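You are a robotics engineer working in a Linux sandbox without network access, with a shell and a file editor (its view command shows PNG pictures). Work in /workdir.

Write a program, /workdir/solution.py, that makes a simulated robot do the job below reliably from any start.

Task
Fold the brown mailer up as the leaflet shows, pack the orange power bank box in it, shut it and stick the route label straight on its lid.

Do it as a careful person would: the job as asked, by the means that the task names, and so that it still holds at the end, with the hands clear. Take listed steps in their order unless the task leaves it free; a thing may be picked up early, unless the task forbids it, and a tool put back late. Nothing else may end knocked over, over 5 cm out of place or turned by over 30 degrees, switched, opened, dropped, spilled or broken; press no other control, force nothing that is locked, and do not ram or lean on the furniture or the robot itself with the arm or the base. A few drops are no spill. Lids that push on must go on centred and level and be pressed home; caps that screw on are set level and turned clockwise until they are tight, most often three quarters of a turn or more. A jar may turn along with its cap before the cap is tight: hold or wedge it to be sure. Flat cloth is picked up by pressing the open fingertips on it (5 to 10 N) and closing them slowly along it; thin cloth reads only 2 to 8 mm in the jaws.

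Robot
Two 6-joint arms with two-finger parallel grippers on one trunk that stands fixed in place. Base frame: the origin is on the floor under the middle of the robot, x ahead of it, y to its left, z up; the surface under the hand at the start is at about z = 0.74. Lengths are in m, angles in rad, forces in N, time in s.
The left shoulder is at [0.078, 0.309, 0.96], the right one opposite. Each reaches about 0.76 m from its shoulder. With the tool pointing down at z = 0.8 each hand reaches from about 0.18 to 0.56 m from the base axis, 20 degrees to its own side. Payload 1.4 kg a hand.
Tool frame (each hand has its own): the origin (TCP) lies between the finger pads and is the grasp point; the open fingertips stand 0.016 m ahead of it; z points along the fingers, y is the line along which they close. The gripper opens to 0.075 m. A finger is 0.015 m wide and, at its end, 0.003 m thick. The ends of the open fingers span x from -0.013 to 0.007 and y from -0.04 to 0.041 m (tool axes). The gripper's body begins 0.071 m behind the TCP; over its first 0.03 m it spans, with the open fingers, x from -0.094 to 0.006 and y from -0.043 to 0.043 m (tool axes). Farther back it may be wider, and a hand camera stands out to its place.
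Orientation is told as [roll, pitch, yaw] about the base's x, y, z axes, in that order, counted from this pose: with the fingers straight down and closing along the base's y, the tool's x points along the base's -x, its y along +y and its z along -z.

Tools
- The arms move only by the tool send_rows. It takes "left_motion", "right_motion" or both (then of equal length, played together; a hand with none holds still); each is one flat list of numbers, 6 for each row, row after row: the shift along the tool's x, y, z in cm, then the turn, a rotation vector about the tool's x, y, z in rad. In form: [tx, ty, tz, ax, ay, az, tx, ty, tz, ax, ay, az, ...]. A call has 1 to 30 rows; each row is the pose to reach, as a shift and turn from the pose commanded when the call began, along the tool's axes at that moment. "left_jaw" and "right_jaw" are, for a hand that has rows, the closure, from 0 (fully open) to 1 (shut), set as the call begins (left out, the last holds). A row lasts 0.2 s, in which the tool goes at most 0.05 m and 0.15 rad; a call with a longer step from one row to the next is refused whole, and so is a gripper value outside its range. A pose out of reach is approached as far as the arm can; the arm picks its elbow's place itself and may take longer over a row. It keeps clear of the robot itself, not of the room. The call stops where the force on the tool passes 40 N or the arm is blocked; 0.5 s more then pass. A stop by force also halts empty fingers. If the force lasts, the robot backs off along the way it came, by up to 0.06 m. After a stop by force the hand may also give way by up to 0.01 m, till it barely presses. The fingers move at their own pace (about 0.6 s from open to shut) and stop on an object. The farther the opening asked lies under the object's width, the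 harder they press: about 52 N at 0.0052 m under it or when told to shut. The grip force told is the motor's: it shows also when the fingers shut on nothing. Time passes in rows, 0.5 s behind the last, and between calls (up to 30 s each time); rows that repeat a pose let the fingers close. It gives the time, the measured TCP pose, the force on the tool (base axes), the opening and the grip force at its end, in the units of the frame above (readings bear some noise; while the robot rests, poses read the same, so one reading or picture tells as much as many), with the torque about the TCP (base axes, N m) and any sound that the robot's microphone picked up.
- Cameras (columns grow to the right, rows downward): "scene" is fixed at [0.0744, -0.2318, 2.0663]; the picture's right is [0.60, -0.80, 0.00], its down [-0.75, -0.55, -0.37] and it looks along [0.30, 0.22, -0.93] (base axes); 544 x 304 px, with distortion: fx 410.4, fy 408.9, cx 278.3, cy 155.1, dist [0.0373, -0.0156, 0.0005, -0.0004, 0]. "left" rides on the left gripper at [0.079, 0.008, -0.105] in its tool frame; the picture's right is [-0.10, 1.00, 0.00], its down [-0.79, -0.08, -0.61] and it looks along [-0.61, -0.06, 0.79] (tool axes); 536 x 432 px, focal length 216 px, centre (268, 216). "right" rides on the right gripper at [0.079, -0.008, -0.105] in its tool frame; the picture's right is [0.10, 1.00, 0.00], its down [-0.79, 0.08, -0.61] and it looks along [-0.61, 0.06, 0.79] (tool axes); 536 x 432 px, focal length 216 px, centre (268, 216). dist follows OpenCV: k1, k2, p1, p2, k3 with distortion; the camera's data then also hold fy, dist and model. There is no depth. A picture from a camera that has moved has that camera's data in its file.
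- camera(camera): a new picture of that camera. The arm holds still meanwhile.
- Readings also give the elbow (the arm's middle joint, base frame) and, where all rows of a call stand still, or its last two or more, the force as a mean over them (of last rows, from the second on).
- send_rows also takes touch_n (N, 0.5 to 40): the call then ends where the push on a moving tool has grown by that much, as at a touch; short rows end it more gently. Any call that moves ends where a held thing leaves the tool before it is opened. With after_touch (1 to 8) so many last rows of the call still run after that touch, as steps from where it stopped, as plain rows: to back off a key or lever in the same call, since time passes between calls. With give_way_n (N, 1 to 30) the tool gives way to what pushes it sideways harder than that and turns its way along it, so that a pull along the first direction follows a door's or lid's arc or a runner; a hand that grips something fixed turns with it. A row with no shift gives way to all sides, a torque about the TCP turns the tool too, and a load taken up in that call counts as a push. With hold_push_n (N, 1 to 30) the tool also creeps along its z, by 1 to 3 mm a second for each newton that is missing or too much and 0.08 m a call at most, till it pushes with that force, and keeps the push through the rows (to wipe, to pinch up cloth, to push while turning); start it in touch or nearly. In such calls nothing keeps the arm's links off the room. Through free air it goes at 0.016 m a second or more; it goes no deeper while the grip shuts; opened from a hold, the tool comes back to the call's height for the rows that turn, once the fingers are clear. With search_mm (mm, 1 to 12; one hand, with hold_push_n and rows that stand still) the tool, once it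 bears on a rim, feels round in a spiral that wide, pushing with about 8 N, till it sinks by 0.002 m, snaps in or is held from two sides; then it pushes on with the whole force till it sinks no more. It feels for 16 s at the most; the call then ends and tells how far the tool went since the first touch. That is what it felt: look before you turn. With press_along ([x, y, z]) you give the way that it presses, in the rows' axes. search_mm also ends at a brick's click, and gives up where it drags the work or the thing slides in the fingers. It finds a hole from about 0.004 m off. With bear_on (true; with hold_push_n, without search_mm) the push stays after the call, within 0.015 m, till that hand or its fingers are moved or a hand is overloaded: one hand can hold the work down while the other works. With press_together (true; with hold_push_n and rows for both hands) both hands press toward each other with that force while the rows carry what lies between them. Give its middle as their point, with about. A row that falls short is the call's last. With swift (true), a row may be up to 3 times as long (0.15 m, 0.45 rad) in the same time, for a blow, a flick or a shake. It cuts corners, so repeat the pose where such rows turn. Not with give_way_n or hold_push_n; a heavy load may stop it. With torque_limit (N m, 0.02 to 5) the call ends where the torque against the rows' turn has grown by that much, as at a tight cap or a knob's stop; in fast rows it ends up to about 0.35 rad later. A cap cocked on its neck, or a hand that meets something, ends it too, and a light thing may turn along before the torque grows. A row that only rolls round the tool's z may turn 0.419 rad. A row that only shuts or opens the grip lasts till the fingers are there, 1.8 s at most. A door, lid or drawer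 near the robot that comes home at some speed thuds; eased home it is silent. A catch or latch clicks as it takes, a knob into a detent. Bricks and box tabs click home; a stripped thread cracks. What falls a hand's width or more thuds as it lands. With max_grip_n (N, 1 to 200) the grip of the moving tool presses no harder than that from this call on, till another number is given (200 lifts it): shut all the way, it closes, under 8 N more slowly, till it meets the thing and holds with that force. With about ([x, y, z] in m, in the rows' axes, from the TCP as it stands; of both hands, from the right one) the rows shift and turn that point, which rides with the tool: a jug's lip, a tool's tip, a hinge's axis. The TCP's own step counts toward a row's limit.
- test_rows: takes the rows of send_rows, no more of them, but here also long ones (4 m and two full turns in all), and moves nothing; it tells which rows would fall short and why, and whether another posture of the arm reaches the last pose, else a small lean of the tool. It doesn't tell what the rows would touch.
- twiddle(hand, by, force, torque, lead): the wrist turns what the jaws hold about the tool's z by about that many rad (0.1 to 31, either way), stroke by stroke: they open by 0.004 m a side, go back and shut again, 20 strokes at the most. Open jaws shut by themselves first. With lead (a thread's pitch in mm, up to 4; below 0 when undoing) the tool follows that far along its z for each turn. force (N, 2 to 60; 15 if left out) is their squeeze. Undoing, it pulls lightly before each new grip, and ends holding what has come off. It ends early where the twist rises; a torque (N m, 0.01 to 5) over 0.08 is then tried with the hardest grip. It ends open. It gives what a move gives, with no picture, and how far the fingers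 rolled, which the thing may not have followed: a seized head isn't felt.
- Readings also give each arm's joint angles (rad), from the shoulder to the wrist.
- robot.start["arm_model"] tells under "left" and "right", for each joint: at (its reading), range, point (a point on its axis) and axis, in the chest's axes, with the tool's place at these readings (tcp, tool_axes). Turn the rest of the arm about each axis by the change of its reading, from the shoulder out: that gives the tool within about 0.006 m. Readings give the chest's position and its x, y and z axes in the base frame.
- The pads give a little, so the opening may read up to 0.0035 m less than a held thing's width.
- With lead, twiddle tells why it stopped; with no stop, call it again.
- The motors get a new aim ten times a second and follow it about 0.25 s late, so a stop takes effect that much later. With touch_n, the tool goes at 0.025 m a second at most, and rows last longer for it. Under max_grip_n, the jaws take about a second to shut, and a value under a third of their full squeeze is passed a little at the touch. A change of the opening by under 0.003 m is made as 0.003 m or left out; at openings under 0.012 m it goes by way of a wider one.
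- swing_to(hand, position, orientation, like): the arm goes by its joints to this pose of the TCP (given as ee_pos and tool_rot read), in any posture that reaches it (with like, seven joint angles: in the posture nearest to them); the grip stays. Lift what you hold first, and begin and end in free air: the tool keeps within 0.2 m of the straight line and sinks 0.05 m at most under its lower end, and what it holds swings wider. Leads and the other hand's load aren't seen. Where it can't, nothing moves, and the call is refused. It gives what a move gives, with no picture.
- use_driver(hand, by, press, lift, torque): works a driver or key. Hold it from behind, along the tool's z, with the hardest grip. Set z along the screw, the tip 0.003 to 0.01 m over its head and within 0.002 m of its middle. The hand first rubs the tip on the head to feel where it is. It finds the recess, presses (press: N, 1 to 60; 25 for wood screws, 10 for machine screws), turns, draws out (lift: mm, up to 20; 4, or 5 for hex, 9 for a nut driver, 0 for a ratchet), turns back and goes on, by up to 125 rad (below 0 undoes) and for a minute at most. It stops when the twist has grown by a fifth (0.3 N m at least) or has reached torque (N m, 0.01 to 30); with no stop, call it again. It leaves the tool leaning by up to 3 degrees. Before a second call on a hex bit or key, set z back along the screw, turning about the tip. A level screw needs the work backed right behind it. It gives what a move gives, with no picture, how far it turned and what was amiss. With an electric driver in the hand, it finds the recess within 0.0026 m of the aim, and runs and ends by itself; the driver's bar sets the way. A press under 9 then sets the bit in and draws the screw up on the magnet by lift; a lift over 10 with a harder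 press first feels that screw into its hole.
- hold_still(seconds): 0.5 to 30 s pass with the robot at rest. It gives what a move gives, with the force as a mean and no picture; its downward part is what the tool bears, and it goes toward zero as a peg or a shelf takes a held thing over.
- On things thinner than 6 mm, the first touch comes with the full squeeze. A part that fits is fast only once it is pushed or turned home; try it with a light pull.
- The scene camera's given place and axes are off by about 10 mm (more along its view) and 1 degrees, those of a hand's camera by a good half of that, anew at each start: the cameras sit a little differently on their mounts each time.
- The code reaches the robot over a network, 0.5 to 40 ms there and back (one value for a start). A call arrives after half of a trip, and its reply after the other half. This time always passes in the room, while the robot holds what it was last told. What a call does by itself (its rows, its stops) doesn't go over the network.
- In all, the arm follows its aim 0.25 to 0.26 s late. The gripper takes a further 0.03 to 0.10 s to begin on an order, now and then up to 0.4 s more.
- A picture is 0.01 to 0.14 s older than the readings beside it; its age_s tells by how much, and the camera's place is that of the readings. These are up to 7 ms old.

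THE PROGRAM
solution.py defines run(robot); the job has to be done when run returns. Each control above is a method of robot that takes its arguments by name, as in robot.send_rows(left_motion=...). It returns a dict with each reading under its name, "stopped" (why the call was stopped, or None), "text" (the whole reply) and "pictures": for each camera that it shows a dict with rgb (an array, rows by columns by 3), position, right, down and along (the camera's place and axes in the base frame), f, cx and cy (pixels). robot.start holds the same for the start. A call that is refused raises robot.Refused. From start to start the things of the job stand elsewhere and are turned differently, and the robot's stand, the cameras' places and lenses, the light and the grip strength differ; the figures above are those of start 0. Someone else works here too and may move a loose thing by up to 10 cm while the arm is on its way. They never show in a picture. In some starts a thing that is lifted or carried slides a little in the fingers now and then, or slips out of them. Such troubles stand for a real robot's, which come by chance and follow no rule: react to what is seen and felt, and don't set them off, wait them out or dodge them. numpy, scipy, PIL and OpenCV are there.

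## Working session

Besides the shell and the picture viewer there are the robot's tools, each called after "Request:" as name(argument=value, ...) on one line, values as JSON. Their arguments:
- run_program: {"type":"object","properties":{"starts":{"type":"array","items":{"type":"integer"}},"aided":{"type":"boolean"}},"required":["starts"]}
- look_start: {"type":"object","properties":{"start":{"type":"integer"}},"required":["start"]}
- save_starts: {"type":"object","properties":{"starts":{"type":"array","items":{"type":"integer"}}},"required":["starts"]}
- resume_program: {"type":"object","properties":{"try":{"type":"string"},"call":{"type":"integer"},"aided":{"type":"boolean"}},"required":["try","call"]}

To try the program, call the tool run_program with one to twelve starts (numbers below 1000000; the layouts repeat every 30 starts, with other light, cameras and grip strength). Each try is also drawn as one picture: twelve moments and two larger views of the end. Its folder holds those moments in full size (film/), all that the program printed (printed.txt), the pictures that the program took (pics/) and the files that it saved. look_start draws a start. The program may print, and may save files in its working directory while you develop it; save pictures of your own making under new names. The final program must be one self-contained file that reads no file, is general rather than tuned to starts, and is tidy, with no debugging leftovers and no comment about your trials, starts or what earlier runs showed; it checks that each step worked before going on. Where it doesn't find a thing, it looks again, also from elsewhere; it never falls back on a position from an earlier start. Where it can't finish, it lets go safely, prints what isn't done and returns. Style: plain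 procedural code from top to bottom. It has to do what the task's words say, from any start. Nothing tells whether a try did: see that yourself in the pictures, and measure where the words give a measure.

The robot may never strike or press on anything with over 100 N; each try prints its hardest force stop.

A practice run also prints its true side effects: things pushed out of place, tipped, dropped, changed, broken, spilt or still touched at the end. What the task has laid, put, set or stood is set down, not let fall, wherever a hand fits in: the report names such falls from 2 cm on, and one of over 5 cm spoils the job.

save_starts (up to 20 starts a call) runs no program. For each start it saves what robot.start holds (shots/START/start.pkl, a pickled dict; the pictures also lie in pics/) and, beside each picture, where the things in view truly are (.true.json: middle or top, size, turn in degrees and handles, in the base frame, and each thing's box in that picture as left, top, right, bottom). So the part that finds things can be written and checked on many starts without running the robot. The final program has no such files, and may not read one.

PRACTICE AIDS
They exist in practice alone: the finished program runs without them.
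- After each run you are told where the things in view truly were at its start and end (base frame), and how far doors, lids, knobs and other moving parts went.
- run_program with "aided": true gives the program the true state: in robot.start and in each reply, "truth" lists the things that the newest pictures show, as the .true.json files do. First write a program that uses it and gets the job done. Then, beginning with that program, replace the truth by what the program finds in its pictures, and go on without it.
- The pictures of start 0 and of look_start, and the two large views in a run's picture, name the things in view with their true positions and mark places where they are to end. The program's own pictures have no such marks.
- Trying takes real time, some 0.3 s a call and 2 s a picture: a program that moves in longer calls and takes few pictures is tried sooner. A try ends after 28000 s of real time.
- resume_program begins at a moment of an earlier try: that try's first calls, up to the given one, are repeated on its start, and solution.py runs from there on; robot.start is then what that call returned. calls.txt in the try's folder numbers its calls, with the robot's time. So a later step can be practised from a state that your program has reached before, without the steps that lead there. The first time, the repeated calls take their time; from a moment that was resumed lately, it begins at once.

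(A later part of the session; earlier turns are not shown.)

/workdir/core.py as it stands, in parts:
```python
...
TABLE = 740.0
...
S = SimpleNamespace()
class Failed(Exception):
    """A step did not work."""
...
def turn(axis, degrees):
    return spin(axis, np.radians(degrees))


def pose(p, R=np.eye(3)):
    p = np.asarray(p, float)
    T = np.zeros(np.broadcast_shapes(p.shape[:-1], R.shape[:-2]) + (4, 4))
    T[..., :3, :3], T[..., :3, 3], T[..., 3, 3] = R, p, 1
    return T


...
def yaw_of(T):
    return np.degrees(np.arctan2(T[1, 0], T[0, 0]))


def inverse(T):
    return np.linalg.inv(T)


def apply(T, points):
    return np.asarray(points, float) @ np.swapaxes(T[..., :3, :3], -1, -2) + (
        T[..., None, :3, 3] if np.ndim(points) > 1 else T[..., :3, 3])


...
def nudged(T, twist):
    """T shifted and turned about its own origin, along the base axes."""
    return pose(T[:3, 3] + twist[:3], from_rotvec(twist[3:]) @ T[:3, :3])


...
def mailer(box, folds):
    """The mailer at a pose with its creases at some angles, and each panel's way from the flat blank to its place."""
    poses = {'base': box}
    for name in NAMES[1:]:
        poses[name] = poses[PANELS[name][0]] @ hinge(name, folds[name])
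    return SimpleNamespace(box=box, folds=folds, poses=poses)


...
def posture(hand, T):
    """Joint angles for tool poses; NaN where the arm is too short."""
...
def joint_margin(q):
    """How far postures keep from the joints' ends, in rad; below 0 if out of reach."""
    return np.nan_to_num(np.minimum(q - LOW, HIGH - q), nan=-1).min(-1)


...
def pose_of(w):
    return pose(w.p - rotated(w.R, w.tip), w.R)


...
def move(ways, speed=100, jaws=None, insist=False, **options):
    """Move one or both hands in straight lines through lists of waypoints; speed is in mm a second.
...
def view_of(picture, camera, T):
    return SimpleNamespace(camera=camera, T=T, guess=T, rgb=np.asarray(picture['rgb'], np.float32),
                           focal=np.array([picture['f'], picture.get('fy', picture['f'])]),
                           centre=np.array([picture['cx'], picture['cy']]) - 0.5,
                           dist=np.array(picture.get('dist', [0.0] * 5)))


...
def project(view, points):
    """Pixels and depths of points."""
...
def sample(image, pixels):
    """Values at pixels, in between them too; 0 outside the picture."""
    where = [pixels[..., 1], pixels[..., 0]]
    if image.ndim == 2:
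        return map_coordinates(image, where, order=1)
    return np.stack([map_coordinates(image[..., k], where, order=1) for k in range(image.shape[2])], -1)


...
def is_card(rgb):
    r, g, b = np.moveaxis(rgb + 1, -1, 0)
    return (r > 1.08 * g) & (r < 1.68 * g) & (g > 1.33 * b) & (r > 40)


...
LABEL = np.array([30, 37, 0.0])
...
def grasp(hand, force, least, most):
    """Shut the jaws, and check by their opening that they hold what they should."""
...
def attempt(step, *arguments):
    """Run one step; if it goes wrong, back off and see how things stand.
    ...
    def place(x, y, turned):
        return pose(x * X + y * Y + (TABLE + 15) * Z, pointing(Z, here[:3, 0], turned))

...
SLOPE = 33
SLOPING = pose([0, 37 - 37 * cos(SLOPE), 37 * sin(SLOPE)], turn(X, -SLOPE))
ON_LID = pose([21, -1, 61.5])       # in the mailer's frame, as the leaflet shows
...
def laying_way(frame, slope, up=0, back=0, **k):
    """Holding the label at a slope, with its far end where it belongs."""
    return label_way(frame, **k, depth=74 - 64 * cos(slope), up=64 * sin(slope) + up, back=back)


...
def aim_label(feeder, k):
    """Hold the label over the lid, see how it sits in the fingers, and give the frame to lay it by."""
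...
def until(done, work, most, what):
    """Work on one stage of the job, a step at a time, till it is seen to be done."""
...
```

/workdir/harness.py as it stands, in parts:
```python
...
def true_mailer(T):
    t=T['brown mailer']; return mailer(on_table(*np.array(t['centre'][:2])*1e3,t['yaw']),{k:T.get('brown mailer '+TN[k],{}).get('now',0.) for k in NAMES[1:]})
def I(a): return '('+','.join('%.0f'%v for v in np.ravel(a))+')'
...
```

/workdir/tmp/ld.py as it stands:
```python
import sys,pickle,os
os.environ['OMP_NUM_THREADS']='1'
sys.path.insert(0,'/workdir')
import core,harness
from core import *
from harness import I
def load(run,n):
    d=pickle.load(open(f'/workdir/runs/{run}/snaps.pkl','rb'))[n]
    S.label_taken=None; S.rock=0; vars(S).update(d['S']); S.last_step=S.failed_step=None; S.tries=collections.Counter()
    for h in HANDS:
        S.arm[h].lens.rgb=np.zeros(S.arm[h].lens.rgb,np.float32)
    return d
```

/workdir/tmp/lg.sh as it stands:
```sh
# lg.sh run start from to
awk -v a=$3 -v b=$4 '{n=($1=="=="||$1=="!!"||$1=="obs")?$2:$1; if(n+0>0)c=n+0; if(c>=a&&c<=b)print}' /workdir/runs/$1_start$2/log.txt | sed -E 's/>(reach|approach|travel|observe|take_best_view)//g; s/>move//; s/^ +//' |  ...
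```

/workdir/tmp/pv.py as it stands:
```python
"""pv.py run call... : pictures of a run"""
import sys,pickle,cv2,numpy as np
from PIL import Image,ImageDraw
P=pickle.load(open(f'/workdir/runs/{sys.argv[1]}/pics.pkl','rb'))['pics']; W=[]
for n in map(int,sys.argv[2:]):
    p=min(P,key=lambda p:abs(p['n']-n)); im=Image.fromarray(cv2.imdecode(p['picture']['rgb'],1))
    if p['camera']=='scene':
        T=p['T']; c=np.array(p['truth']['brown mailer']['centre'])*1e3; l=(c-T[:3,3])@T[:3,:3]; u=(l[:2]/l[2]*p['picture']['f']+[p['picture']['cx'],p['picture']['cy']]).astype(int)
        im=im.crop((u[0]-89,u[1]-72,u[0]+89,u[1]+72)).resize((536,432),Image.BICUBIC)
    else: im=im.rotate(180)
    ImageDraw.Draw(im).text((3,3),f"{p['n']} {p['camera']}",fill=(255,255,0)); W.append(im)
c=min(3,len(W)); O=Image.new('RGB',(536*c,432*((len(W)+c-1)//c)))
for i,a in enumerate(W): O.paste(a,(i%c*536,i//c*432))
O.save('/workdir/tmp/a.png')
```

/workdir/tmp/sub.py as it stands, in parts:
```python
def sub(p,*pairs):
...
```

```bash
cd /workdir && cat src/d_vision.py
```

```text
# ---------------------------------------------------------------- pictures

def lens_pose(picture):
    u, _, vt = np.linalg.svd(np.array([picture['right'], picture['down'], picture['along']]).T)
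    return pose(np.array(picture['position']) * 1e3, u @ vt)


def view_of(picture, camera, T):
    return SimpleNamespace(camera=camera, T=T, guess=T, rgb=np.asarray(picture['rgb'], np.float32),
                           focal=np.array([picture['f'], picture.get('fy', picture['f'])]),
                           centre=np.array([picture['cx'], picture['cy']]) - 0.5,
                           dist=np.array(picture.get('dist', [0.0] * 5)))


def look(camera):
    """Take a picture; it comes with the best guess of where the camera was."""
    picture = S.robot.camera(camera=camera)['pictures'][camera]
    if camera == 'scene':
        return view_of(picture, camera, S.scene)
    arm = S.arm[camera]
    read = motor_angles(camera, lens_pose(picture) @ inverse(arm.given_mount))
    if np.abs(read - arm.read).max() < 0.08:
        arm.read = read
    return view_of(picture, camera, tool_pose(camera) @ arm.mount)


def project(view, points):
    """Pixels and depths of points."""
    local = (points - view.T[:3, 3]) @ view.T[:3, :3]
    depth = np.maximum(local[..., 2], np.maximum(np.abs(local[..., :2]).max(-1) / 3, 1e-3))
    x, y = local[..., 0] / depth, local[..., 1] / depth
    if view.dist.any():
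        k1, k2, p1, p2, k3 = view.dist
        r = np.minimum(x * x + y * y, 1)
        grow = 1 + r * (k1 + r * (k2 + r * k3))
        x, y = x * grow + 2 * p1 * x * y + p2 * (r + 2 * x * x), y * grow + p1 * (r + 2 * y * y) + 2 * p2 * x * y
    return np.stack([x, y], -1) * view.focal + view.centre, local[..., 2]


def pixel_size(view, frame):
    return np.linalg.norm(view.T[:3, 3] - frame[:3, 3]) / view.focal[0]


def sample(image, pixels):
    """Values at pixels, in between them too; 0 outside the picture."""
    where = [pixels[..., 1], pixels[..., 0]]
    if image.ndim == 2:
        return map_coordinates(image, where, order=1)
    return np.stack([map_coordinates(image[..., k], where, order=1) for k in range(image.shape[2])], -1)


def blurred(image, pixels):
    return cv2.GaussianBlur(image.astype(np.float32), (0, 0), pixels)


def is_card(rgb):
    r, g, b = np.moveaxis(rgb + 1, -1, 0)
    return (r > 1.08 * g) & (r < 1.68 * g) & (g > 1.33 * b) & (r > 40)


def is_table(rgb):
    r, g, b = np.moveaxis(rgb + 1, -1, 0)
    return (g > 1.35 * r) & (b > 1.2 * r) & (b < 1.45 * g) & (g > 22)


def orangeness(rgb):
    return np.clip((rgb[..., 0] - 1.25 * rgb[..., 1] - 12) / 22, 0, 1)


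def whiteness(rgb):
    return np.clip((rgb.min(-1) - 90) / 70, 0, 1)


def search_outline(view, frame, outline, inside, outside, stages):
    """Shift and turn a frame, level, till its outline best parts `inside` from `outside`; and how well, up to 1.

    outline(frame) gives points and their outward directions in the picture.
    Each stage is how far to shift and in what steps, then the same for the turn.
    """
    for reach, step, turns, turn_step in stages:
        blur = max(0.5, 0.4 * step / pixel_size(view, frame))
        within, without = blurred(inside, blur), blurred(outside, blur)
        shifts = np.arange(-reach, reach + step / 2, step)
        grid = np.stack(np.meshgrid(shifts, shifts, [0]), -1).reshape(-1, 1, 3)
        begin, best = frame, -1
        for yaw in np.arange(-turns, turns + turn_step / 2, turn_step):
            turned = nudged(begin, np.r_[0, 0, 0, Z * np.radians(yaw)])
            points, outward = outline(turned)
            pixels, margin = project(view, points + grid)[0], outward * (0.6 + 1.5 * blur)
            scores = (sample(within, pixels - margin) * sample(without, pixels + margin)).sum(1) / max(len(points), 1)
            if scores.max() > best:
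                best, frame = scores.max(), nudged(turned, np.r_[grid[scores.argmax(), 0], 0, 0, 0])
    return frame, best


def block_outline(view, T, half, count=60):
    corners = apply(T, np.array(list(itertools.product((-1, 1), repeat=3))) * half)
    ring = corners[cv2.convexHull(project(view, corners)[0].astype(np.float32), returnPoints=False).ravel()]
    sides = np.roll(ring, -1, 0) - ring
    ends = np.cumsum(np.linalg.norm(sides, axis=1))
    places = np.interp((np.arange(count) + 0.5) / count * ends[-1], np.r_[0, ends], np.arange(len(ring) + 1))
    side = places.astype(int)
    points = ring[side] + sides[side] * (places - side)[:, None]
    along = project(view, points + unit(sides[side]))[0] - project(view, points)[0]
    return points, unit(along + 1e-9)[:, ::-1] * [1, -1]


# ---------------------------------------------------------------- seeing the mailer

def list_edges():
    """Points along the panels' edges on the flat blank, their outward normals and their panels."""
    points, normals, owners = [], [], []
    for index, outline in enumerate(OUTLINE.values()):
        for a, b in zip(outline, np.roll(outline, -1, 0)):
            length = np.linalg.norm(b - a)
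            if length > 7.5:
                for t in np.linspace(3 / length, 1 - 3 / length, int(length / 4)):
                    points.append(a + (b - a) * t)
                    normals.append(np.cross(b - a, Z) / length)
                    owners.append(index)
    return np.array(points), np.array(normals), np.array(owners)


def draw_blank():
    """A map of the flat blank, a pixel a millimetre, that tells the panel at each place."""
    plan = np.full((560, 560), -1, np.int16)
    for index, outline in enumerate(OUTLINE.values()):
        cv2.fillPoly(plan, [np.round((outline[:, :2] + 279.5) * 16).astype(np.int32)], index, shift=4)
    return plan


def list_carriers():
    """carriers[i, j] tells whether the crease of panel j moves panel i."""
    carriers = np.eye(len(NAMES), dtype=bool)
    for i, name in enumerate(NAMES[1:], 1):
        carriers[i] |= carriers[NAMES.index(PANELS[name][0])]
    return carriers


EDGE_POINTS, EDGE_NORMALS, EDGE_OWNERS = list_edges()
PLAN = draw_blank()
CARRIERS = list_carriers()


def edge_places(m):
    poses = np.array(list(m.poses.values()))[EDGE_OWNERS]
    return rotated(poses[:, :3, :3], EDGE_POINTS) + poses[:, :3, 3]


def first_hits(poses, eye, points):
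    """Along rays from the eye through points: the first panel met (or -1), and how far away it is."""
    rays = unit(points - eye)
    local = inverse(poses)
    origins = local[:, :3, :3] @ eye + local[:, :3, 3]
    directions = rays @ np.swapaxes(local[:, :3, :3], 1, 2)
    reach = (CARD / 2 - origins[:, 2:]) / (directions[..., 2] + 1e-9)
    places = np.clip(origins[:, None, :2] + directions[..., :2] * reach[..., None] + 280, 0, 559).astype(int)
    reach[(PLAN[places[..., 1], places[..., 0]] != np.arange(len(poses))[:, None]) | (reach < 0)] = np.inf
    return np.where(np.isfinite(reach.min(0)), reach.argmin(0), -1), reach.min(0)


def visible_edges(view, m, chosen=slice(None)):
    """The edge points that a view shows: place, panel, pixel, outward direction, and if no panel is behind them."""
    poses, eye, owners = np.array(list(m.poses.values())), view.T[:3, 3], EDGE_OWNERS[chosen]
    R = poses[owners, :3, :3]
    points = np.einsum('nij,nj->ni', R, EDGE_POINTS[chosen]) + poses[owners, :3, 3]
    normals, faces = np.einsum('nij,nj->ni', R, EDGE_NORMALS[chosen]), R[:, :, 2]
    facing, tangents = ((eye - points) * faces).sum(1), np.cross(normals, faces)
    points = points - faces * (np.sign(facing * ((eye - points) * normals).sum(1)) * CARD / 2)[:, None]
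    across = unit(np.cross(tangents, points - eye))
    across *= np.sign((across * normals).sum(1))[:, None]
    pixels, depth = project(view, points)
    distance = np.linalg.norm(points - eye, axis=1)
    _, nearest = first_hits(poses, eye, points)
    behind, beyond = first_hits(poses, eye, points + across * np.maximum(4, 3 * depth / view.focal[0])[:, None])
    outward = unit(project(view, points + tangents)[0] - pixels + 1e-9)[:, ::-1] * [1, -1]
    outward *= np.sign((outward * (project(view, points + across)[0] - pixels)).sum(1))[:, None]
    size = np.array(view.rgb.shape[1::-1])
    keep = (depth > 30) & (nearest > distance - 8) & (pixels > 2).all(1) & (pixels < size - 3).all(1)
    keep &= (behind < 0) | (beyond > distance + 10)
    return SimpleNamespace(points=points[keep], owners=owners[keep], pixels=pixels[keep], outward=outward[keep],
                           clear=behind[keep] < 0)


def measure_edges(view, edges, reach):
    """How far outward of each edge point, in pixels, the card ends; and how much that can be trusted.

    An edge against the table counts fully. One against anything else counts a little, and only from close by.
    """
    offsets = np.arange(-reach - 3, reach + 3.01, 0.5)
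    colours = sample(view.rgb, edges.pixels[:, None] + edges.outward[:, None] * offsets[:, None])
    card, n = is_card(colours[:, :-12]), np.arange(len(colours))
    warmth, shade = colours[..., 0] - 0.8 * colours[..., 1], np.log(colours + 12)
    outer = (warmth[:, 4:-8] - warmth[:, 8:-4]) / 8
    inner = np.abs(shade[:, 4:-8] - shade[:, 8:-4]).mean(-1) / 0.1
    misses, trust = np.zeros(len(n)), np.zeros(len(n))
    for step, fitting, worth in ((inner, card & (reach < 5) & (view.camera != 'scene'), 0.1),
                                 (outer, card & is_table(colours[:, 12:]) & edges.clear[:, None], 1)):
        k = (step * fitting / (1 + (offsets[6:-6] / reach) ** 2))[:, 1:-1].argmax(1) + 1
        a, b, c = step[n, k - 1], step[n, k], step[n, k + 1]
        found = fitting[n, k] & (b > 1)
        misses[found] = (offsets[k + 6] + 0.25 * np.clip((a - c) / np.minimum(a - 2 * b + c, -1e-6), -2, 2))[found]
        trust[found] = worth
    return misses, trust


def edge_rates(view, edges, m):
    """How the edges move outward in the picture with the camera's twist, and with the mailer's twist and creases."""
    here = edges.points
    gradient = np.stack([((project(view, here + 0.1 * axis)[0] - edges.pixels) * edges.outward).sum(1) / 0.1
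                         for axis in (X, Y, Z)], -1)
    camera = -np.c_[gradient, np.cross(here - view.T[:3, 3], gradient)]
    whole = np.c_[gradient, np.cross(here - m.box[:3, 3], gradient)]
    creases = [np.cross(here - apply(T, CREASE[name]), gradient) @ T[:3, :3] @ np.cross(OUTWARD[name], Z)
               for name, T in m.poses.items()]
    return camera, np.c_[whole, (np.radians(creases).T * CARRIERS[edges.owners])[:, 1:]]


def spreads(mm, degrees):
    return np.maximum(np.r_[np.broadcast_to(mm, 3), np.radians(np.broadcast_to(degrees, 3))], 1e-5)


def varied(m, x):
    """The mailer with its pose and its creases changed by the numbers in x."""
    return mailer(nudged(m.box, x[:6]), {name: m.folds[name] + change for name, change in zip(NAMES[1:], x[6:])})


def fit_mailer(views, m, spread, camera_spreads, reaches, begin=0):
    """Fit the mailer's pose, its creases and the cameras' poses to the edges in some views.

    The spreads say how far each may be from what is given. The views' poses are changed in place.
    """
    shared, spread = len(spread), np.hstack([spread, *camera_spreads])
    x = np.hstack([np.zeros(shared) + begin] + [difference(view.T, view.guess) for view in views])
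    for reach in reaches:
        now, rates, misses, trusts = varied(m, x), [], [], []
        for i, view in enumerate(views):
            edges = visible_edges(view, now)
            miss, trust = measure_edges(view, edges, reach / 2 + 1 if view.camera == 'scene' else reach)
            rate = np.zeros((len(miss), len(x)))
            rate[:, shared + 6 * i:shared + 6 * i + 6], rate[:, :shared] = edge_rates(view, edges, now)
            rates.append(rate)
            misses.append(miss)
            trusts.append(trust)
        J, miss, trust, step = np.vstack(rates), np.concatenate(misses), np.concatenate(trusts), np.zeros(len(x))
        for scale in (reach / 2, reach / 3, reach / 5, reach / 6):
            weight = 0.5 * trust / (1 + ((miss - J @ step) / scale) ** 2) / max(1, reach / 4) ** 2
            information = (J.T * weight) @ J + np.diag(spread ** -2.0)
            step = np.linalg.solve(information, J.T @ (weight * miss) - x / spread ** 2)
        x += step
        for i, view in enumerate(views):
            view.T = nudged(view.guess, x[shared + 6 * i:shared + 6 * i + 6])
    good = np.abs(miss - J @ step)[trust == 1] < 0.8
    return SimpleNamespace(mailer=varied(m, x), changes=x[:shared], count=good.sum(), share=good.sum() / max(len(good), 1),
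                           covariance=np.linalg.inv(information))


def search_mailer(view, m, stages):
    """Where on the table a view shows the mailer, folded as it is given."""
    def outline(box):
        edges = visible_edges(view, moved(m, box), slice(None, None, 3))
        return edges.points[edges.clear], edges.outward[edges.clear]

    card = is_card(view.rgb)
    return search_outline(view, m.box, outline, card, is_table(view.rgb) + 0.3 * ~card, stages)


def silhouette(view, m, scale=1):
    """Where in a view, shrunk by a scale, the mailer would be."""
    pixels, depth = project(view, corners_of(m))
    pixels, first = np.round(((pixels + 0.5) / scale - 0.5) * 16).astype(np.int32), 0
    mask = np.zeros(np.array(view.rgb.shape[:2]) // scale, np.uint8)
    for outline in OUTLINE.values():
        own, first = slice(first, first + len(outline)), first + len(outline)
        if depth[own].min() > 5:
            cv2.fillPoly(mask, [pixels[own]], 1, shift=4)
    return mask


def shrunk(mask, pixels):
    return cv2.erode(mask.astype(np.uint8), np.ones((2 * pixels + 1,) * 2))


def table_behind(eye, rays):
    """Whether rays from an eye end on the table, short of the leaflet."""
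    ends = eye + unit(rays) * (TABLE - eye[2]) / np.minimum(unit(rays)[..., 2:], -1e-3)
    return (within_table(ends) > 10) & (ends[..., 0] < S.things['leaflet'][0][0, 3] - 90)


def evidence_in(view, m):
    """At half size, how much each pixel speaks for the mailer. The card's colour says little off the table."""
    size = np.array(view.rgb.shape[1::-1]) // 2
    card, table = (cv2.resize(shrunk(test(view.rgb), 1).astype(np.float32), size, interpolation=cv2.INTER_AREA)
                   for test in (is_card, is_table))
    pixels = 2 * np.stack(np.meshgrid(*map(np.arange, size)), -1) + 0.5
    rays = np.dstack([(pixels - view.centre) / view.focal, np.ones(card.shape)]) @ view.T[:3, :3].T
    worth = np.where(table_behind(view.T[:3, 3], rays), 1, 0.35)
    return ((worth * card - table) * (2 * min(pixel_size(view, m.box), 2.5)) ** 2).astype(np.float32)


def cover(view, m):
    """How much more card than table, in square mm, a view shows where the mailer would be."""
    return cv2.sumElems(view.evidence * silhouette(view, m, 2))[0]


def misfit(view, m):
    """The share of the mailer's place in a view that shows table."""
    inside = shrunk(silhouette(view, m), 1 + int(3 / pixel_size(view, m.box))) > 0
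    table, card = is_table(view.rgb[inside]).sum(), is_card(view.rgb[inside]).sum()
    return table / (table + card + 100)


def edge_support(view, m, index):
    """The same for the edges that one crease moves, by how many of them the view shows."""
    edges = visible_edges(view, m, CARRIERS[EDGE_OWNERS, index])
    profile = sample(view.shade, edges.pixels[:, None] + edges.outward[:, None] * np.arange(-3, 4)[:, None])
    steps = np.abs(profile[:, 2:] - profile[:, :-2]).max(1)
    return 25 * ((np.minimum(steps / 0.2, 1) - 0.45) * is_card(sample(view.rgb, edges.pixels - 4 * edges.outward))).sum()


def mailer_spread(shift, turn_by, folds, slack=0.3):
    """How far the mailer, lying on the table, and its creases may be from what is expected."""
    return np.r_[spreads([shift, shift, 0.3], [0.2, 0.2, turn_by]), [folds.get(name, slack) for name in NAMES[1:]]]


def track_mailer(views, m, spread):
    """Find the mailer near where it is expected: first roughly, a number at a time, then by its edges."""
    for view in views:
        view.T = view.guess
        view.evidence, view.shade = evidence_in(view, levelled(m)), np.log(blurred(view.rgb[..., 0], 0.7) + 12)

    def scan(x, i, reach, count, close_views=()):
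        def merit(x):
            now = varied(m, x)
            return (sum(cover(view, now) for view in views) - 60 * ((x / spread) ** 2).sum()
                    + sum(edge_support(view, now, i - 5) for view in close_views))
        return max((x + t * np.diag(spread)[i] for t in np.linspace(-reach, reach, count)), key=merit)

    x, loose = np.zeros(len(spread)), np.flatnonzero(spread > np.r_[spreads(2, 1), [4] * len(FLAT)])
    cameras = [spreads(1, 0.04) if view.camera == 'scene' else spreads(1.3, 0.3) for view in views]
    for reach, count in ((2.5, 11), (1.5, 9), (1, 9), (0.4, 5)):
        for i in loose:
            x = scan(x, i, reach, count)
    x = fit_mailer(views, m, spread, cameras, (12, 9, 6, 5), x).changes
    for i in loose[loose > 5]:
        x = scan(x, i, 3, 25, [view for view in views if view.camera != 'scene'])
    fit = fit_mailer(views, m, spread, cameras, (4, 4, 3), x)
    fit.score = 30 * fit.count + sum(cover(view, fit.mailer) for view in views)
    fit.misfit = max(misfit(view, fit.mailer) for view in views)
    return fit
```

```bash
cd /workdir && bash tmp/lg.sh 099 133 553 606 190 | cut -c1-200; python tmp/pv.py 099_start133 555 565 582 605
```

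```text
obs 553 slr err(-0,-0,1) li91/87 wi+89/84
== 553 take_label at (431,130,-81) t=956 cpu=96
plan 11 _=30 bearing=21 side=1 bearing=148 rise=70 roll=-68
554 label_lid:2814>take_label r(446,-100,106)e(-1,0,2)g24/0 
556 label_lid:2814>take_label r(454,-126,80)e(-1,-2,1)g24/0 
557 label_lid:2814>take_label>settle r(454,-126,79)e(-1,-2,-0)g24/0 
558 label_lid:2814>take_label r(469,-109,79)e(-3,2,-0)g24/0 
559 label_lid:2814>take_label>settle r(470,-106,80)e(1,0,1)g24/0 
560 label_lid:2814>take_label>grasp>set_jaws r(470,-102,81)e(4,2,2)g1/1 label(411,-365,821,-126,0)
561 label_lid:2814>take_label>grasp>wait 
562 label_lid:2814>take_label r(472,-108,138)e(-1,-1,-2)g1/0 label(408,-367,861,-125,36)
== 562 lay_label at (431,130,-81) t=971 cpu=97
563 label_lid:2814>lay_label>aim_label r(19,-16,126)e(1,2,-0)g1/0 label(442,110,849,-82,35)
564 label_lid:2814>lay_label>aim_label>settle r(26,-19,117)e(-1,-5,-9)g1/0 label(440,105,838,-79,38)
565 label_lid:2814>lay_label>aim_label>settle r(21,-16,132)e(2,-0,6)g1/0 label(443,112,854,-79,34)
566 label_lid:2814>lay_label>aim_label>see_label l(5,52,222)e(2,2,2)g0/38 label(444,116,857,-78,34)
obs 570 slr err(1,-0,0) wi-99/90?
!! 570 lay_label went wrong: the right hand cannot reach [416. 109. 852.]
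571 label_lid:2814>with_both_hands>back_off l(5,50,222)e(1,2,2)g0/38 
572 label_lid:2814>with_both_hands>back_off>set_jaws l(4,50,222)e(0,2,2)g0/38 
obs 575 slr err(2,0,0) wi-99/90?
576 label_lid:2814>with_both_hands>park l(-398,-175,237)e(2,0,3)g0/38 
577 label_lid:2814>with_both_hands>park r(594,-319,238)e(-2,-3,4)g1/0 
obs 578 s err(2,0,0) wi-99/90?
== 578 lay_label at (431,128,-82) t=995 cpu=99
579 label_lid:2814>lay_label>aim_label r(23,-16,125)e(1,-0,-1)g1/0 
580 label_lid:2814>lay_label>aim_label>see_label l(11,37,195)e(5,43,4)g0/38 
581 label_lid:2814>lay_label>aim_label>see_label l(53,26,192)e(1,-1,1)g0/38 
obs 585 slr err(-0,1,0) wi-99/90?
586 label_lid:2814>lay_label r(13,-28,112)e(3,-1,-0)g1/0 
587 label_lid:2814>lay_label>settle r(14,-28,112)e(3,-1,-0)g1/0 
588 label_lid:2814>lay_label>settle r(11,-31,111)e(-0,1,-2)g1/0 
589 label_lid:2814>lay_label r(15,-38,71)e(3,-3,1)g1/0 
590 label_lid:2814>lay_label l(8,5,137)e(-23,-0,13)g0/39 L5:65 
591 label_lid:2814>lay_label l(11,26,125)e(-1,-1,1)g0/39 
592 label_lid:2814>lay_label l(20,7,62)e(-1,0,1)g0/39 
593 label_lid:2814>lay_label r(14,-38,78)e(3,-2,4)g12/0 
594 label_lid:2814>lay_label>wait 
595 label_lid:2814>lay_label r(0,-67,93)e(2,-1,2)g12/0 
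596 label_lid:2814>lay_label l(12,16,125)e(2,-1,2)g0/38 
== 596 rub_label at (432,130,-82) t=1034 cpu=100
597 label_lid:2815>rub_label>park_free_hands>park l(-398,-182,236)e(-4,-1,2)g0/39 
598 label_lid:2815>rub_label>park_free_hands>park r(593,-317,237)e(-0,-2,3)g12/0 
obs 599 s err(1,0,0) wi-99/90?
plan 26 bearing=150 rise=70 roll=0
600 label_lid:2815>rub_label l(1,-20,121)e(2,-5,-3)g0/38 
601 label_lid:2815>rub_label l(3,-8,67)e(-41,19,-56)g0/38 L2:50 
602 label_lid:2815>rub_label l(36,28,89)e(-1,-9,-34)g0/39 L3:14 
603 label_lid:2815>rub_label l(29,29,124)e(-1,-2,1)g0/39 
604 label_lid:2815>rub_label>see_label l(51,33,154)e(0,0,-2)g0/38 
!! 605 The label lies 31 mm and 1 degrees off its place.
!! 605 Done.
606 with_both_hands:1558>back_off l(52,33,156)e(1,-0,-1)g0/38 
```

View /workdir/tmp/a.png

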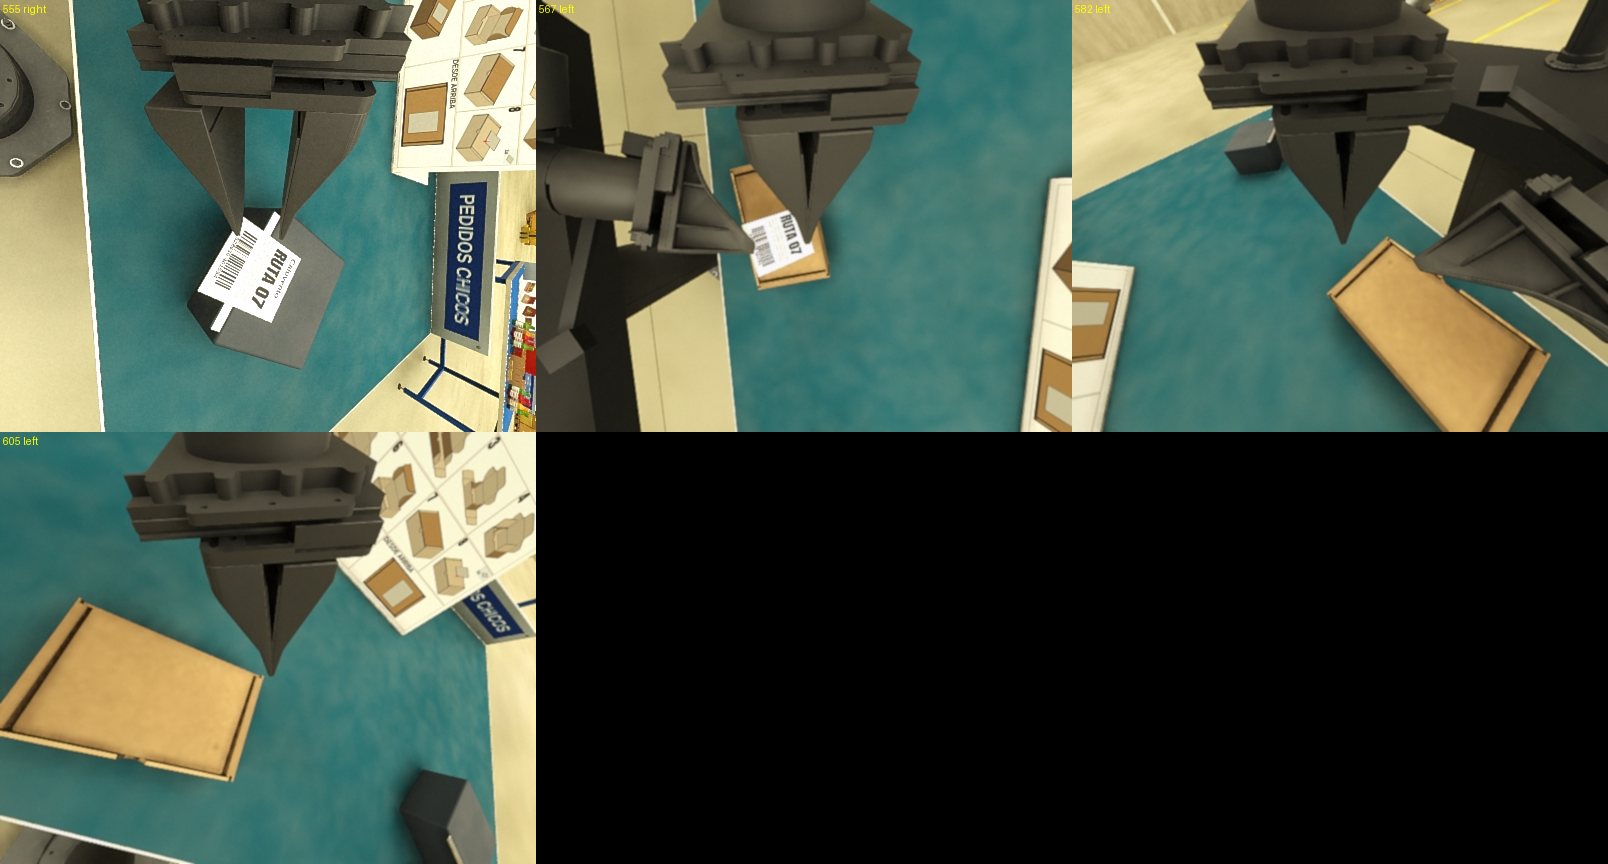

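```bash
cd /workdir && cp core.py tmp/core_099.py && PYTHONPATH=tmp python - <<'E'
from sub import sub
sub('e_',("""    light = np.clip(view.rgb[..., 2] / max(np.percentile(sample(view.rgb[..., 2], project(
        view, apply(near, np.random.default_rng(0).uniform(-LABEL, LABEL, (200, 3))))[0]), 90), 120), 0, 1)
    white = np.clip((light - 0.5) / 0.35, 0, 1)
""","""    light = view.rgb.min(-1) * ~is_card(view.rgb)
    spots = project(view, apply(near, np.random.default_rng(0).uniform(-LABEL, LABEL, (200, 3))))[0]
    white = np.clip((light / max(np.percentile(sample(light, spots), 90), 120) - 0.5) / 0.35, 0, 1)
"""))
sub('m_',("grasp('right', 15, -1, 3)","grasp('right', 200, -1, 3)"),
("""    frame = S.mailer.box @ ON_LID @ SLOPING @ inverse(pose_of(laying_way(np.eye(4), SLOPE, **k)) @ held)
    return pose([*frame[:2, 3], TABLE + ON_LID[2, 3]], turn(Z, yaw_of(frame)))
""","""    off = SLOPING @ inverse(pose_of(laying_way(np.eye(4), SLOPE, **k)) @ held)
    for share in (0, 0.25, 0.5, 0.75, 1):
        frame = S.mailer.box @ ON_LID @ pose(0 * Z, turn(Z, -share * yaw_of(off))) @ pose(off[:3, 3] * (X + Y), turn(Z, yaw_of(off)))
        if joint_margin(posture('right', np.array([pose_of(w) for w in laying_ways(frame, k)]))).min() > -0.025:
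            break
    return frame
"""),
("""def rubbing_ways(""","""def laying_ways(frame, k):
    return [laying_way(frame, *how, **k) for how in ((SLOPE, 16), [SLOPE], [28], [21], [14], [8], (8, 4), (8, 4, 35))]


def rubbing_ways("""),
("""    frame = aim_label(feeder, k)
    move({'right': [laying_way(frame, SLOPE, 16, **k)]}, 40)
""","""    ways = laying_ways(aim_label(feeder, k), k)
    move({'right': ways[:1]}, 40)
"""),
("move({'right': [laying_way(frame, slope, **k) for slope in (SLOPE, 28, 21, 14, 8)]}, 30)","move({'right': ways[1:6]}, 30)"),
("move({'right': [laying_way(frame, 8, 4, **k)]}, jaws={'right': 12}, max_grip_n=200)","move({'right': ways[6:7]}, jaws={'right': 12})"),
("move({'right': [laying_way(frame, 8, 4, 35, **k)]}, 30)","move({'right': ways[7:]}, 30)"),
("""    off = inverse(S.mailer.box @ ON_LID) @ seen
    print(f'The label lies {np.linalg.norm(off[:2, 3]):.0f} mm and {abs(yaw_of(off)):.0f} degrees off its place.')
    S.rubbed = True
""","""    off = inverse(S.mailer.box @ ON_LID) @ seen
    S.label_off = np.linalg.norm(off[:2, 3]), abs(yaw_of(off))
"""))
sub('n_',("""    until(lambda: S.rubbed, lambda: attempt(rub_label), 2, 'the label is not rubbed down')
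""","""    until(lambda: S.label_off, lambda: attempt(rub_label), 2, 'the label is not seen to be stuck on the lid')
    print('The label lies %.0f mm and %.0f degrees off its place.' % S.label_off)
    if S.label_off[0] > 12 or S.label_off[1] > 6:
        raise Failed('the label is not straight in its place')
"""),("S.labelled = S.rubbed = False","S.labelled = S.label_off = False"))
E
grep -n "rubbed" harness.py tmp/*.py src/*.py | head; python build.py; sed -n 1,200p harness.py
```

```text
tmp/core_099.py:2772:    S.rubbed = True
tmp/core_099.py:2815:    until(lambda: S.rubbed, lambda: attempt(rub_label), 2, 'the label is not rubbed down')
tmp/core_099.py:2827:    S.packed = S.label_taken = S.labelled = S.rubbed = False
tmp/core_old.py:2711:    S.rubbed = True
tmp/core_old.py:2754:    until(lambda: S.rubbed, lambda: attempt(rub_label), 2, 'the label is not rubbed down')
tmp/core_old.py:2766:    S.packed = S.label_taken = S.labelled = S.rubbed = False
"""dev only: logs against the truth, snapshots for resume"""
import pickle,glob,copy,sys,time,os,traceback,io
import core
from core import *
np.set_printoptions(precision=0,suppress=True,linewidth=200)
TN={'front':'front wall','back':'back wall','lid':'lid','tuck':'tuck flap'}
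for m,s in (('+','right '),('-','left ')):
    for a,b in (('front ear','front ear'),('back ear','back ear'),('outer','outer wall'),('top','wall top'),('inner','inner wall'),('wing','lid wing')): TN[a+m]=s+b
def short(k): return (''.join(w[0] for w in k.split()) if ' ' in k else k[:2])+(k[-1] if k[-1] in '+-' else '')
def true_mailer(T):
    t=T['brown mailer']; return mailer(on_table(*np.array(t['centre'][:2])*1e3,t['yaw']),{k:T.get('brown mailer '+TN[k],{}).get('now',0.) for k in NAMES[1:]})
def I(a): return '('+','.join('%.0f'%v for v in np.ravel(a))+')'
D=SimpleNamespace(n=0,t=0,truth={},fresh=set(),pics=[],snaps={},last={},box=None,obs=[],moves=[],dry=False,stop=None)
def log(*a):
    with open('log.txt','a') as f: print(*a,file=f)
def where():
    fr=[f for f in traceback.extract_stack() if f.filename.endswith('core.py')]
    fr=[f for f in fr if f.name not in ('run','do_job','until','attempt','<lambda>') and not f.name.startswith('work_on')]
    return '>'.join(f'{f.name}:{f.lineno}' for f in fr[:1])+''.join('>'+f.name for f in fr[1:] if f.name!='send')
def changes():
    if 'brown mailer' not in D.truth: return ''
    m=true_mailer(D.truth); out=[f'{short(k)}={v:.0f}' for k,v in m.folds.items() if abs(v-D.last.get(k,0))>1.5 and not D.last.update({k:v})]
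    if D.box is None: D.box=m.box
    d=inverse(D.box)@m.box
    if np.abs(d[:2,3]).max()>2 or abs(yaw_of(d))>1.5: out.append('box'+I([*d[:2,3],yaw_of(d)])); D.box=m.box
    t=D.truth['brown mailer']
    if t['tilt']>1: out.append('tilt%d'%t['tilt'])
    for k,name in (('orange power bank box','bank'),('route label','label')):
        if k in D.truth:
            t=D.truth[k]; v=np.r_[np.array(t['centre'])*1e3,t['yaw'],t['tilt']]
            if np.abs(v-D.last.get(k,0)).max()>2.5: out.append(name+I(v)); D.last[k]=v
    return ' '.join(out)
class Spy:
    def __init__(s,rb): s.rb=rb; s.start=rb.start; s.Refused=rb.Refused; s.take(rb.start)
    def take(s,r):
        if r.get('truth'): D.fresh={t['name'] for t in r['truth']}
        for t in r.get('truth',[]): D.truth[t['name']]=t
        D.t=r.get('t',D.t)
    def __getattr__(s,name):
        def f(**k):
            r=getattr(s.rb,name)(**k); D.n+=name!='test_rows'; s.take(r); notes=[l[:400 if 'out of reach' in l else 120] for l in r.get('text','').split('\n') if re.search('heard|out of reach|stopped',l)]
            hs=[h for h in HANDS if h+'_motion' in k]; tips=[]
            for h in hs:
                arm=S.arm[h]; keep=arm.read; arm.read=np.array(r[h+'_joint angles'])[JOINTS]
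                if 'brown mailer' in D.truth: tips.append(h[0]+I(apply(inverse(true_mailer(D.truth).box)@tool_pose(h),TIP))+'e'+I(apply(tool_pose(h),TIP)-apply(forward(h,arm.q),TIP))+'g%.0f/%.0f'%(r[h+'_finger_gap']*1e3,r[h+'_finger_force'])+(' F'+I(r[h+'_contact_force']) if np.linalg.norm(r[h+'_contact_force'])>22 else ''))
                D.moves.append(dict(n=D.n,hand=h,aim=arm.aim.copy(),lead=np.copy(arm.lead),read=arm.read,push=arm.push,where=where(),rows=len(k[h+'_motion'])//6,stop=r['stopped'])); L=np.abs(arm.aim+arm.lead-arm.read)
                if L.max()>.1 and tips: tips[-1]+=' L%d:%.0f'%(L.argmax(),L.max()*100)
                arm.read=keep
            c=changes()
            if name!='camera' or c: log(' ',D.n,where(),*tips,c,*notes)
            if name=='camera':
                c=k['camera']; p=dict(r['pictures'][c]); p['rgb']=cv2.imencode('.png',np.asarray(p['rgb']))[1]
                D.pics.append(dict(n=D.n,camera=c,picture=p,T=S.scene if c=='scene' else tool_pose(c)@S.arm[c].mount,truth=copy.deepcopy(D.truth),fresh=set(D.fresh),where=where()))
            return r
        return f
def state():
    d={k:v for k,v in vars(S).items() if k not in ('robot','last_step','failed_step','tries')}; d['arm']={h:SimpleNamespace(**{k:v for k,v in vars(a).items() if k!='lens'}) for h,a in S.arm.items()}
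    for h,a in S.arm.items(): d['arm'][h].lens=SimpleNamespace(**{k:v for k,v in vars(a.lens).items()}); d['arm'][h].lens.rgb=a.lens.rgb.shape
    return copy.deepcopy(d)
def snap(): D.snaps[D.n]=dict(S=state(),truth=copy.deepcopy(D.truth),t=D.t)
def save(): pickle.dump(D.snaps,open('snaps.pkl','wb')); pickle.dump(D.moves,open('moves.pkl','wb')); pickle.dump(dict(pics=D.pics,obs=D.obs),open('pics.pkl','wb'))
def wrap_fn(name,make): setattr(core,name,make(getattr(core,name)))
def errors():
    if 'brown mailer' not in D.truth: return ''
    t=true_mailer(D.truth); d=inverse(t.box)@S.mailer.box
    return 'err'+I([*d[:2,3],yaw_of(d)])+' '+' '.join(f"{short(k)}{v:.0f}/{S.mailer.folds[k]:.0f}"+('' if 'brown mailer '+TN[k] in D.fresh else '?') for k,v in t.folds.items() if abs(v-S.mailer.folds[k])>3.5 or k=='front' and v<30)
class Stop(Exception): pass
def _attempt(f):
    def g(step,*a):
        if D.stop and D.stop(step.__name__,a): raise Stop()
        snap(); log('==',D.n,step.__name__,*[I([*x[:2,3],yaw_of(x)]) if np.ndim(x) else x for x in a],'at',I([*S.mailer.box[:2,3],yaw_of(S.mailer.box)]),'t=%.0f cpu=%.0f'%(D.t,time.process_time())); f(step,*a)
    return g
def _observe(f):
    def g(*a,**k):
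        n=D.n
        try: f(*a,**k)
        finally: log('  obs',D.n,''.join(p['camera'][0] for p in D.pics if p['n']>n),errors())
    return g
def _track(f):
    def g(views,m,spread):
        r=f(views,m,spread); D.obs.append(dict(n=D.n,count=len(views),box=m.box,folds=m.folds,spread=spread,fit=(r.mailer.box,r.mailer.folds)))
        mf=[misfit(v,r.mailer) for v in views]
        if max(mf)>.02 or r.count<80: log('    fit',r.count,np.round(mf,3).tolist())
        return r
    return g
def _agreed(f):
    def g(p):
        os_=p.options if isinstance(p.options,tuple) else [p.options]
        log('    plan %.0f'%p.room,*[f'{k}={v:.0f}' for o in os_ for k,v in (o if isinstance(o,dict) else {'_':o}).items()]); return f(p)
    return g
def _solve(f):
    def g(s,t,b):
        r=f(s,t,b)
        if len(t)==2 and r>1.1: pickle.dump((s,t,b,S.arm),open('badcal.pkl','wb'))
        if len(t)==2: log('    calibration',len(s),[v is not None for v in t.values()],'misfit %.2f'%r,errors())
        return r
    return g
def _print(*a): print(D.n,*a); log('!!',D.n,*a)
def install():
    for n,w in (('attempt',_attempt),('observe',_observe),('track_mailer',_track),('agreed',_agreed),('solve_calibration',_solve)): wrap_fn(n,w)
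    core.print=_print
def stages(first):
    fs=[core.fold_walls,core.fold_sides,core.pack_and_shut,core.label_lid]
    return lambda: [f() for f in fs[first:]]
def main(robot,res=None,stop=None,job=None):
    install(); D.stop=stop; spy=Spy(robot)
    try:
        if not res: core.run(spy)
        else:
            d=pickle.load(open(f'/workdir/runs/{res[0]}/snaps.pkl','rb'))[res[1]]; D.n=res[1]; now=dict(D.truth); D.truth={**d['truth'],**now}
            st=pickle.load(open('/workdir/shots/%d/start.pkl'%(int(res[0].split('start')[1])%30),'rb'))
            S.label_taken=None; S.rock=0; vars(S).update(d['S']); S.robot=spy; S.last_step=S.failed_step=None; S.tries=collections.Counter(); S.clicks=0
            for h in HANDS: vars(S.arm[h]).setdefault('mishaps',np.zeros((0,6)))
            for h in HANDS:
                if hasattr(S.arm[h],'lens'): S.arm[h].lens.rgb=np.zeros(S.arm[h].lens.rgb,np.float32)
                else: S.arm[h].lens=view_of(st['pictures'][h],h,S.arm[h].mount)
            if 'fixed' not in d['S']:
                S.fixed={}
                for mk,v in S.locked.items():
                    if v: note_locked(mk)
                if S.mailer.folds['lid']>77: S.fixed|={'lid': 90.5, 'tuck': 88, 'wing+': 90, 'wing-': 90}
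                S.mailer=folded(S.mailer,S.fixed)
            old={h:S.arm[h].read for h in HANDS}; take_readings(robot.start); log('resumed: joints differ %.0f'%(max(np.abs(old[h]-S.arm[h].read).max() for h in HANDS)*1e3),errors())
            try: (job or core.do_job)(); print('Done.')
            except Failed as e: _print('Not done:',e)
    except Stop: snap(); log('== stop',D.n,'t=%.0f cpu=%.0f'%(D.t,time.process_time()))
    finally:
        snap(); save(); log('end',D.n,'t=%.0f cpu=%.0f'%(D.t,time.process_time()))
        os.system('cp /workdir/core.py .')
```

```bash
cd /workdir && sed -i "s/S.label_taken=None; S.rock=0; vars(S).update(d\['S'\])/S.label_taken=None; S.rock=0; S.label_off=False; vars(S).update(d['S'])/" harness.py tmp/ld.py && cat > tmp/t_lab.py <<'E'
import sys,glob; sys.path.insert(0,'/workdir/tmp')
from ld import *
import core_099 as old
rng=np.random.default_rng(0)
for run in sorted(glob.glob('/workdir/runs/09[3-9]_start*')):
    try: P=pickle.load(open(run+'/pics.pkl','rb'))['pics']
    except Exception: continue
    out=[]
    for p in P:
        w=p['where']
        if not (('see_label' in w) or w.endswith('take_label>look') or 'find_feeder' in w): continue
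        v=view_of(dict(p['picture'],rgb=cv2.imdecode(p['picture']['rgb'],1)),p['camera'],p['T'])
        t=p['truth'].get('route label')
        if t is None: continue
        yaw=t['yaw']; c=np.array(t['centre'])*1e3
        if 'rub_label' in w: near=harness.true_mailer(p['truth']).box@ON_LID; true=pose(c,turn(Z,yaw))
        elif 'aim_label' in w: near=true=pose(c,turn(Z,yaw)@turn(X,-t['tilt']))
        else: near=true=pose(c,turn(Z,yaw))
        near=nudged(near,np.r_[rng.uniform(-6,6,2),0,0,0,rng.uniform(-.07,.07)]); s=f"{p['n']}{w.split('>')[1][0]}"
        for f in (old.find_label,find_label):
            r=f(v,near,[(21,3,15,3),(3,.5,3,.5)])
            if r is None: s+=' None'
            else: d=inverse(true)@r; s+=' '+I([*d[:2,3],yaw_of(d)])
        out.append(s)
    if out: print(run[-12:],' | '.join(out))
E
python tmp/t_lab.py
```

```text
/093_start12 691s (2,-12,1) (2,-12,1) | 714r (0,0,-0) (0,0,-0)
/097_start21 598s (1,-8,1) (2,-7,1) | 619r (0,-1,-0) (0,-1,-0)
/097_start39 698s (2,2,3) (2,2,3) | 720r (1,-1,-0) (1,-1,-0)
/097_start45 753s (1,-11,-1) (1,-11,-1) | 775r (-0,-1,-0) (-0,-1,-0)
s/097_start5 711s (-1,0,-0) (-1,0,-0) | 731r (-0,-1,-0) (-0,-1,-0)
/097_start50 647s (-1,-2,-7) (-1,-2,-7) | 669r (-2,1,-0) (-2,1,-0)
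/098_start60 529t (-0,-1,1) (-0,-1,1) | 543l (2,-1,1) (2,-1,1) | 564r (-1,-1,0) (-1,-1,0)
/098_start63 673t (0,-0,-0) (0,-0,-0) | 686l (1,0,-1) (1,0,-1)
/098_start74 564t (2,0,-1) (2,0,-1) | 574l (0,0,1) (0,0,1) | 596r (-1,-1,-1) (-1,-1,-1)
/098_start83 691t (2,-0,-0) (2,-0,-0) | 702l (2,1,-0) (2,1,-0) | 724r (1,-1,0) (1,-1,0)
099_start121 572t (2,-1,-1) (2,-1,-1) | 586l (1,-0,-0) (1,-0,-0) | 609r (-0,1,-0) (-0,1,-0)
099_start123 510t (-1,0,0) (-1,0,0) | 521l (2,1,-1) (2,1,-1) | 541r (-1,1,0) (-1,1,0)
099_start124 583t (0,-1,-1) (0,-1,-1) | 595l (0,-2,1) (0,-2,1) | 618r (0,-1,-0) (0,-1,-0)
099_start126 587t (-2,1,0) (-2,1,0) | 603l (-0,-1,0) (-0,-1,0) | 624r (0,1,-0) (0,1,-0)
099_start128 744t (1,-0,-1) (1,-0,-1) | 758l (0,1,1) (0,1,1) | 780r (-1,1,1) (-1,1,1)
099_start133 555t (-0,1,-0) (-0,1,-0) | 567l (2,-3,1) (2,-3,1) | 582l (3,8,-3) None | 605r (33,1,-5) None
099_start136 684t (1,-0,-1) (1,-0,-1) | 696l (1,-0,0) (1,-0,0) | 718r (-1,1,-0) (-1,1,-0)
099_start137 874t (2,-1,-0) (2,-1,-0) | 889l (1,0,-0) (1,0,-0) | 919r (-0,0,0) (-0,0,0)
```

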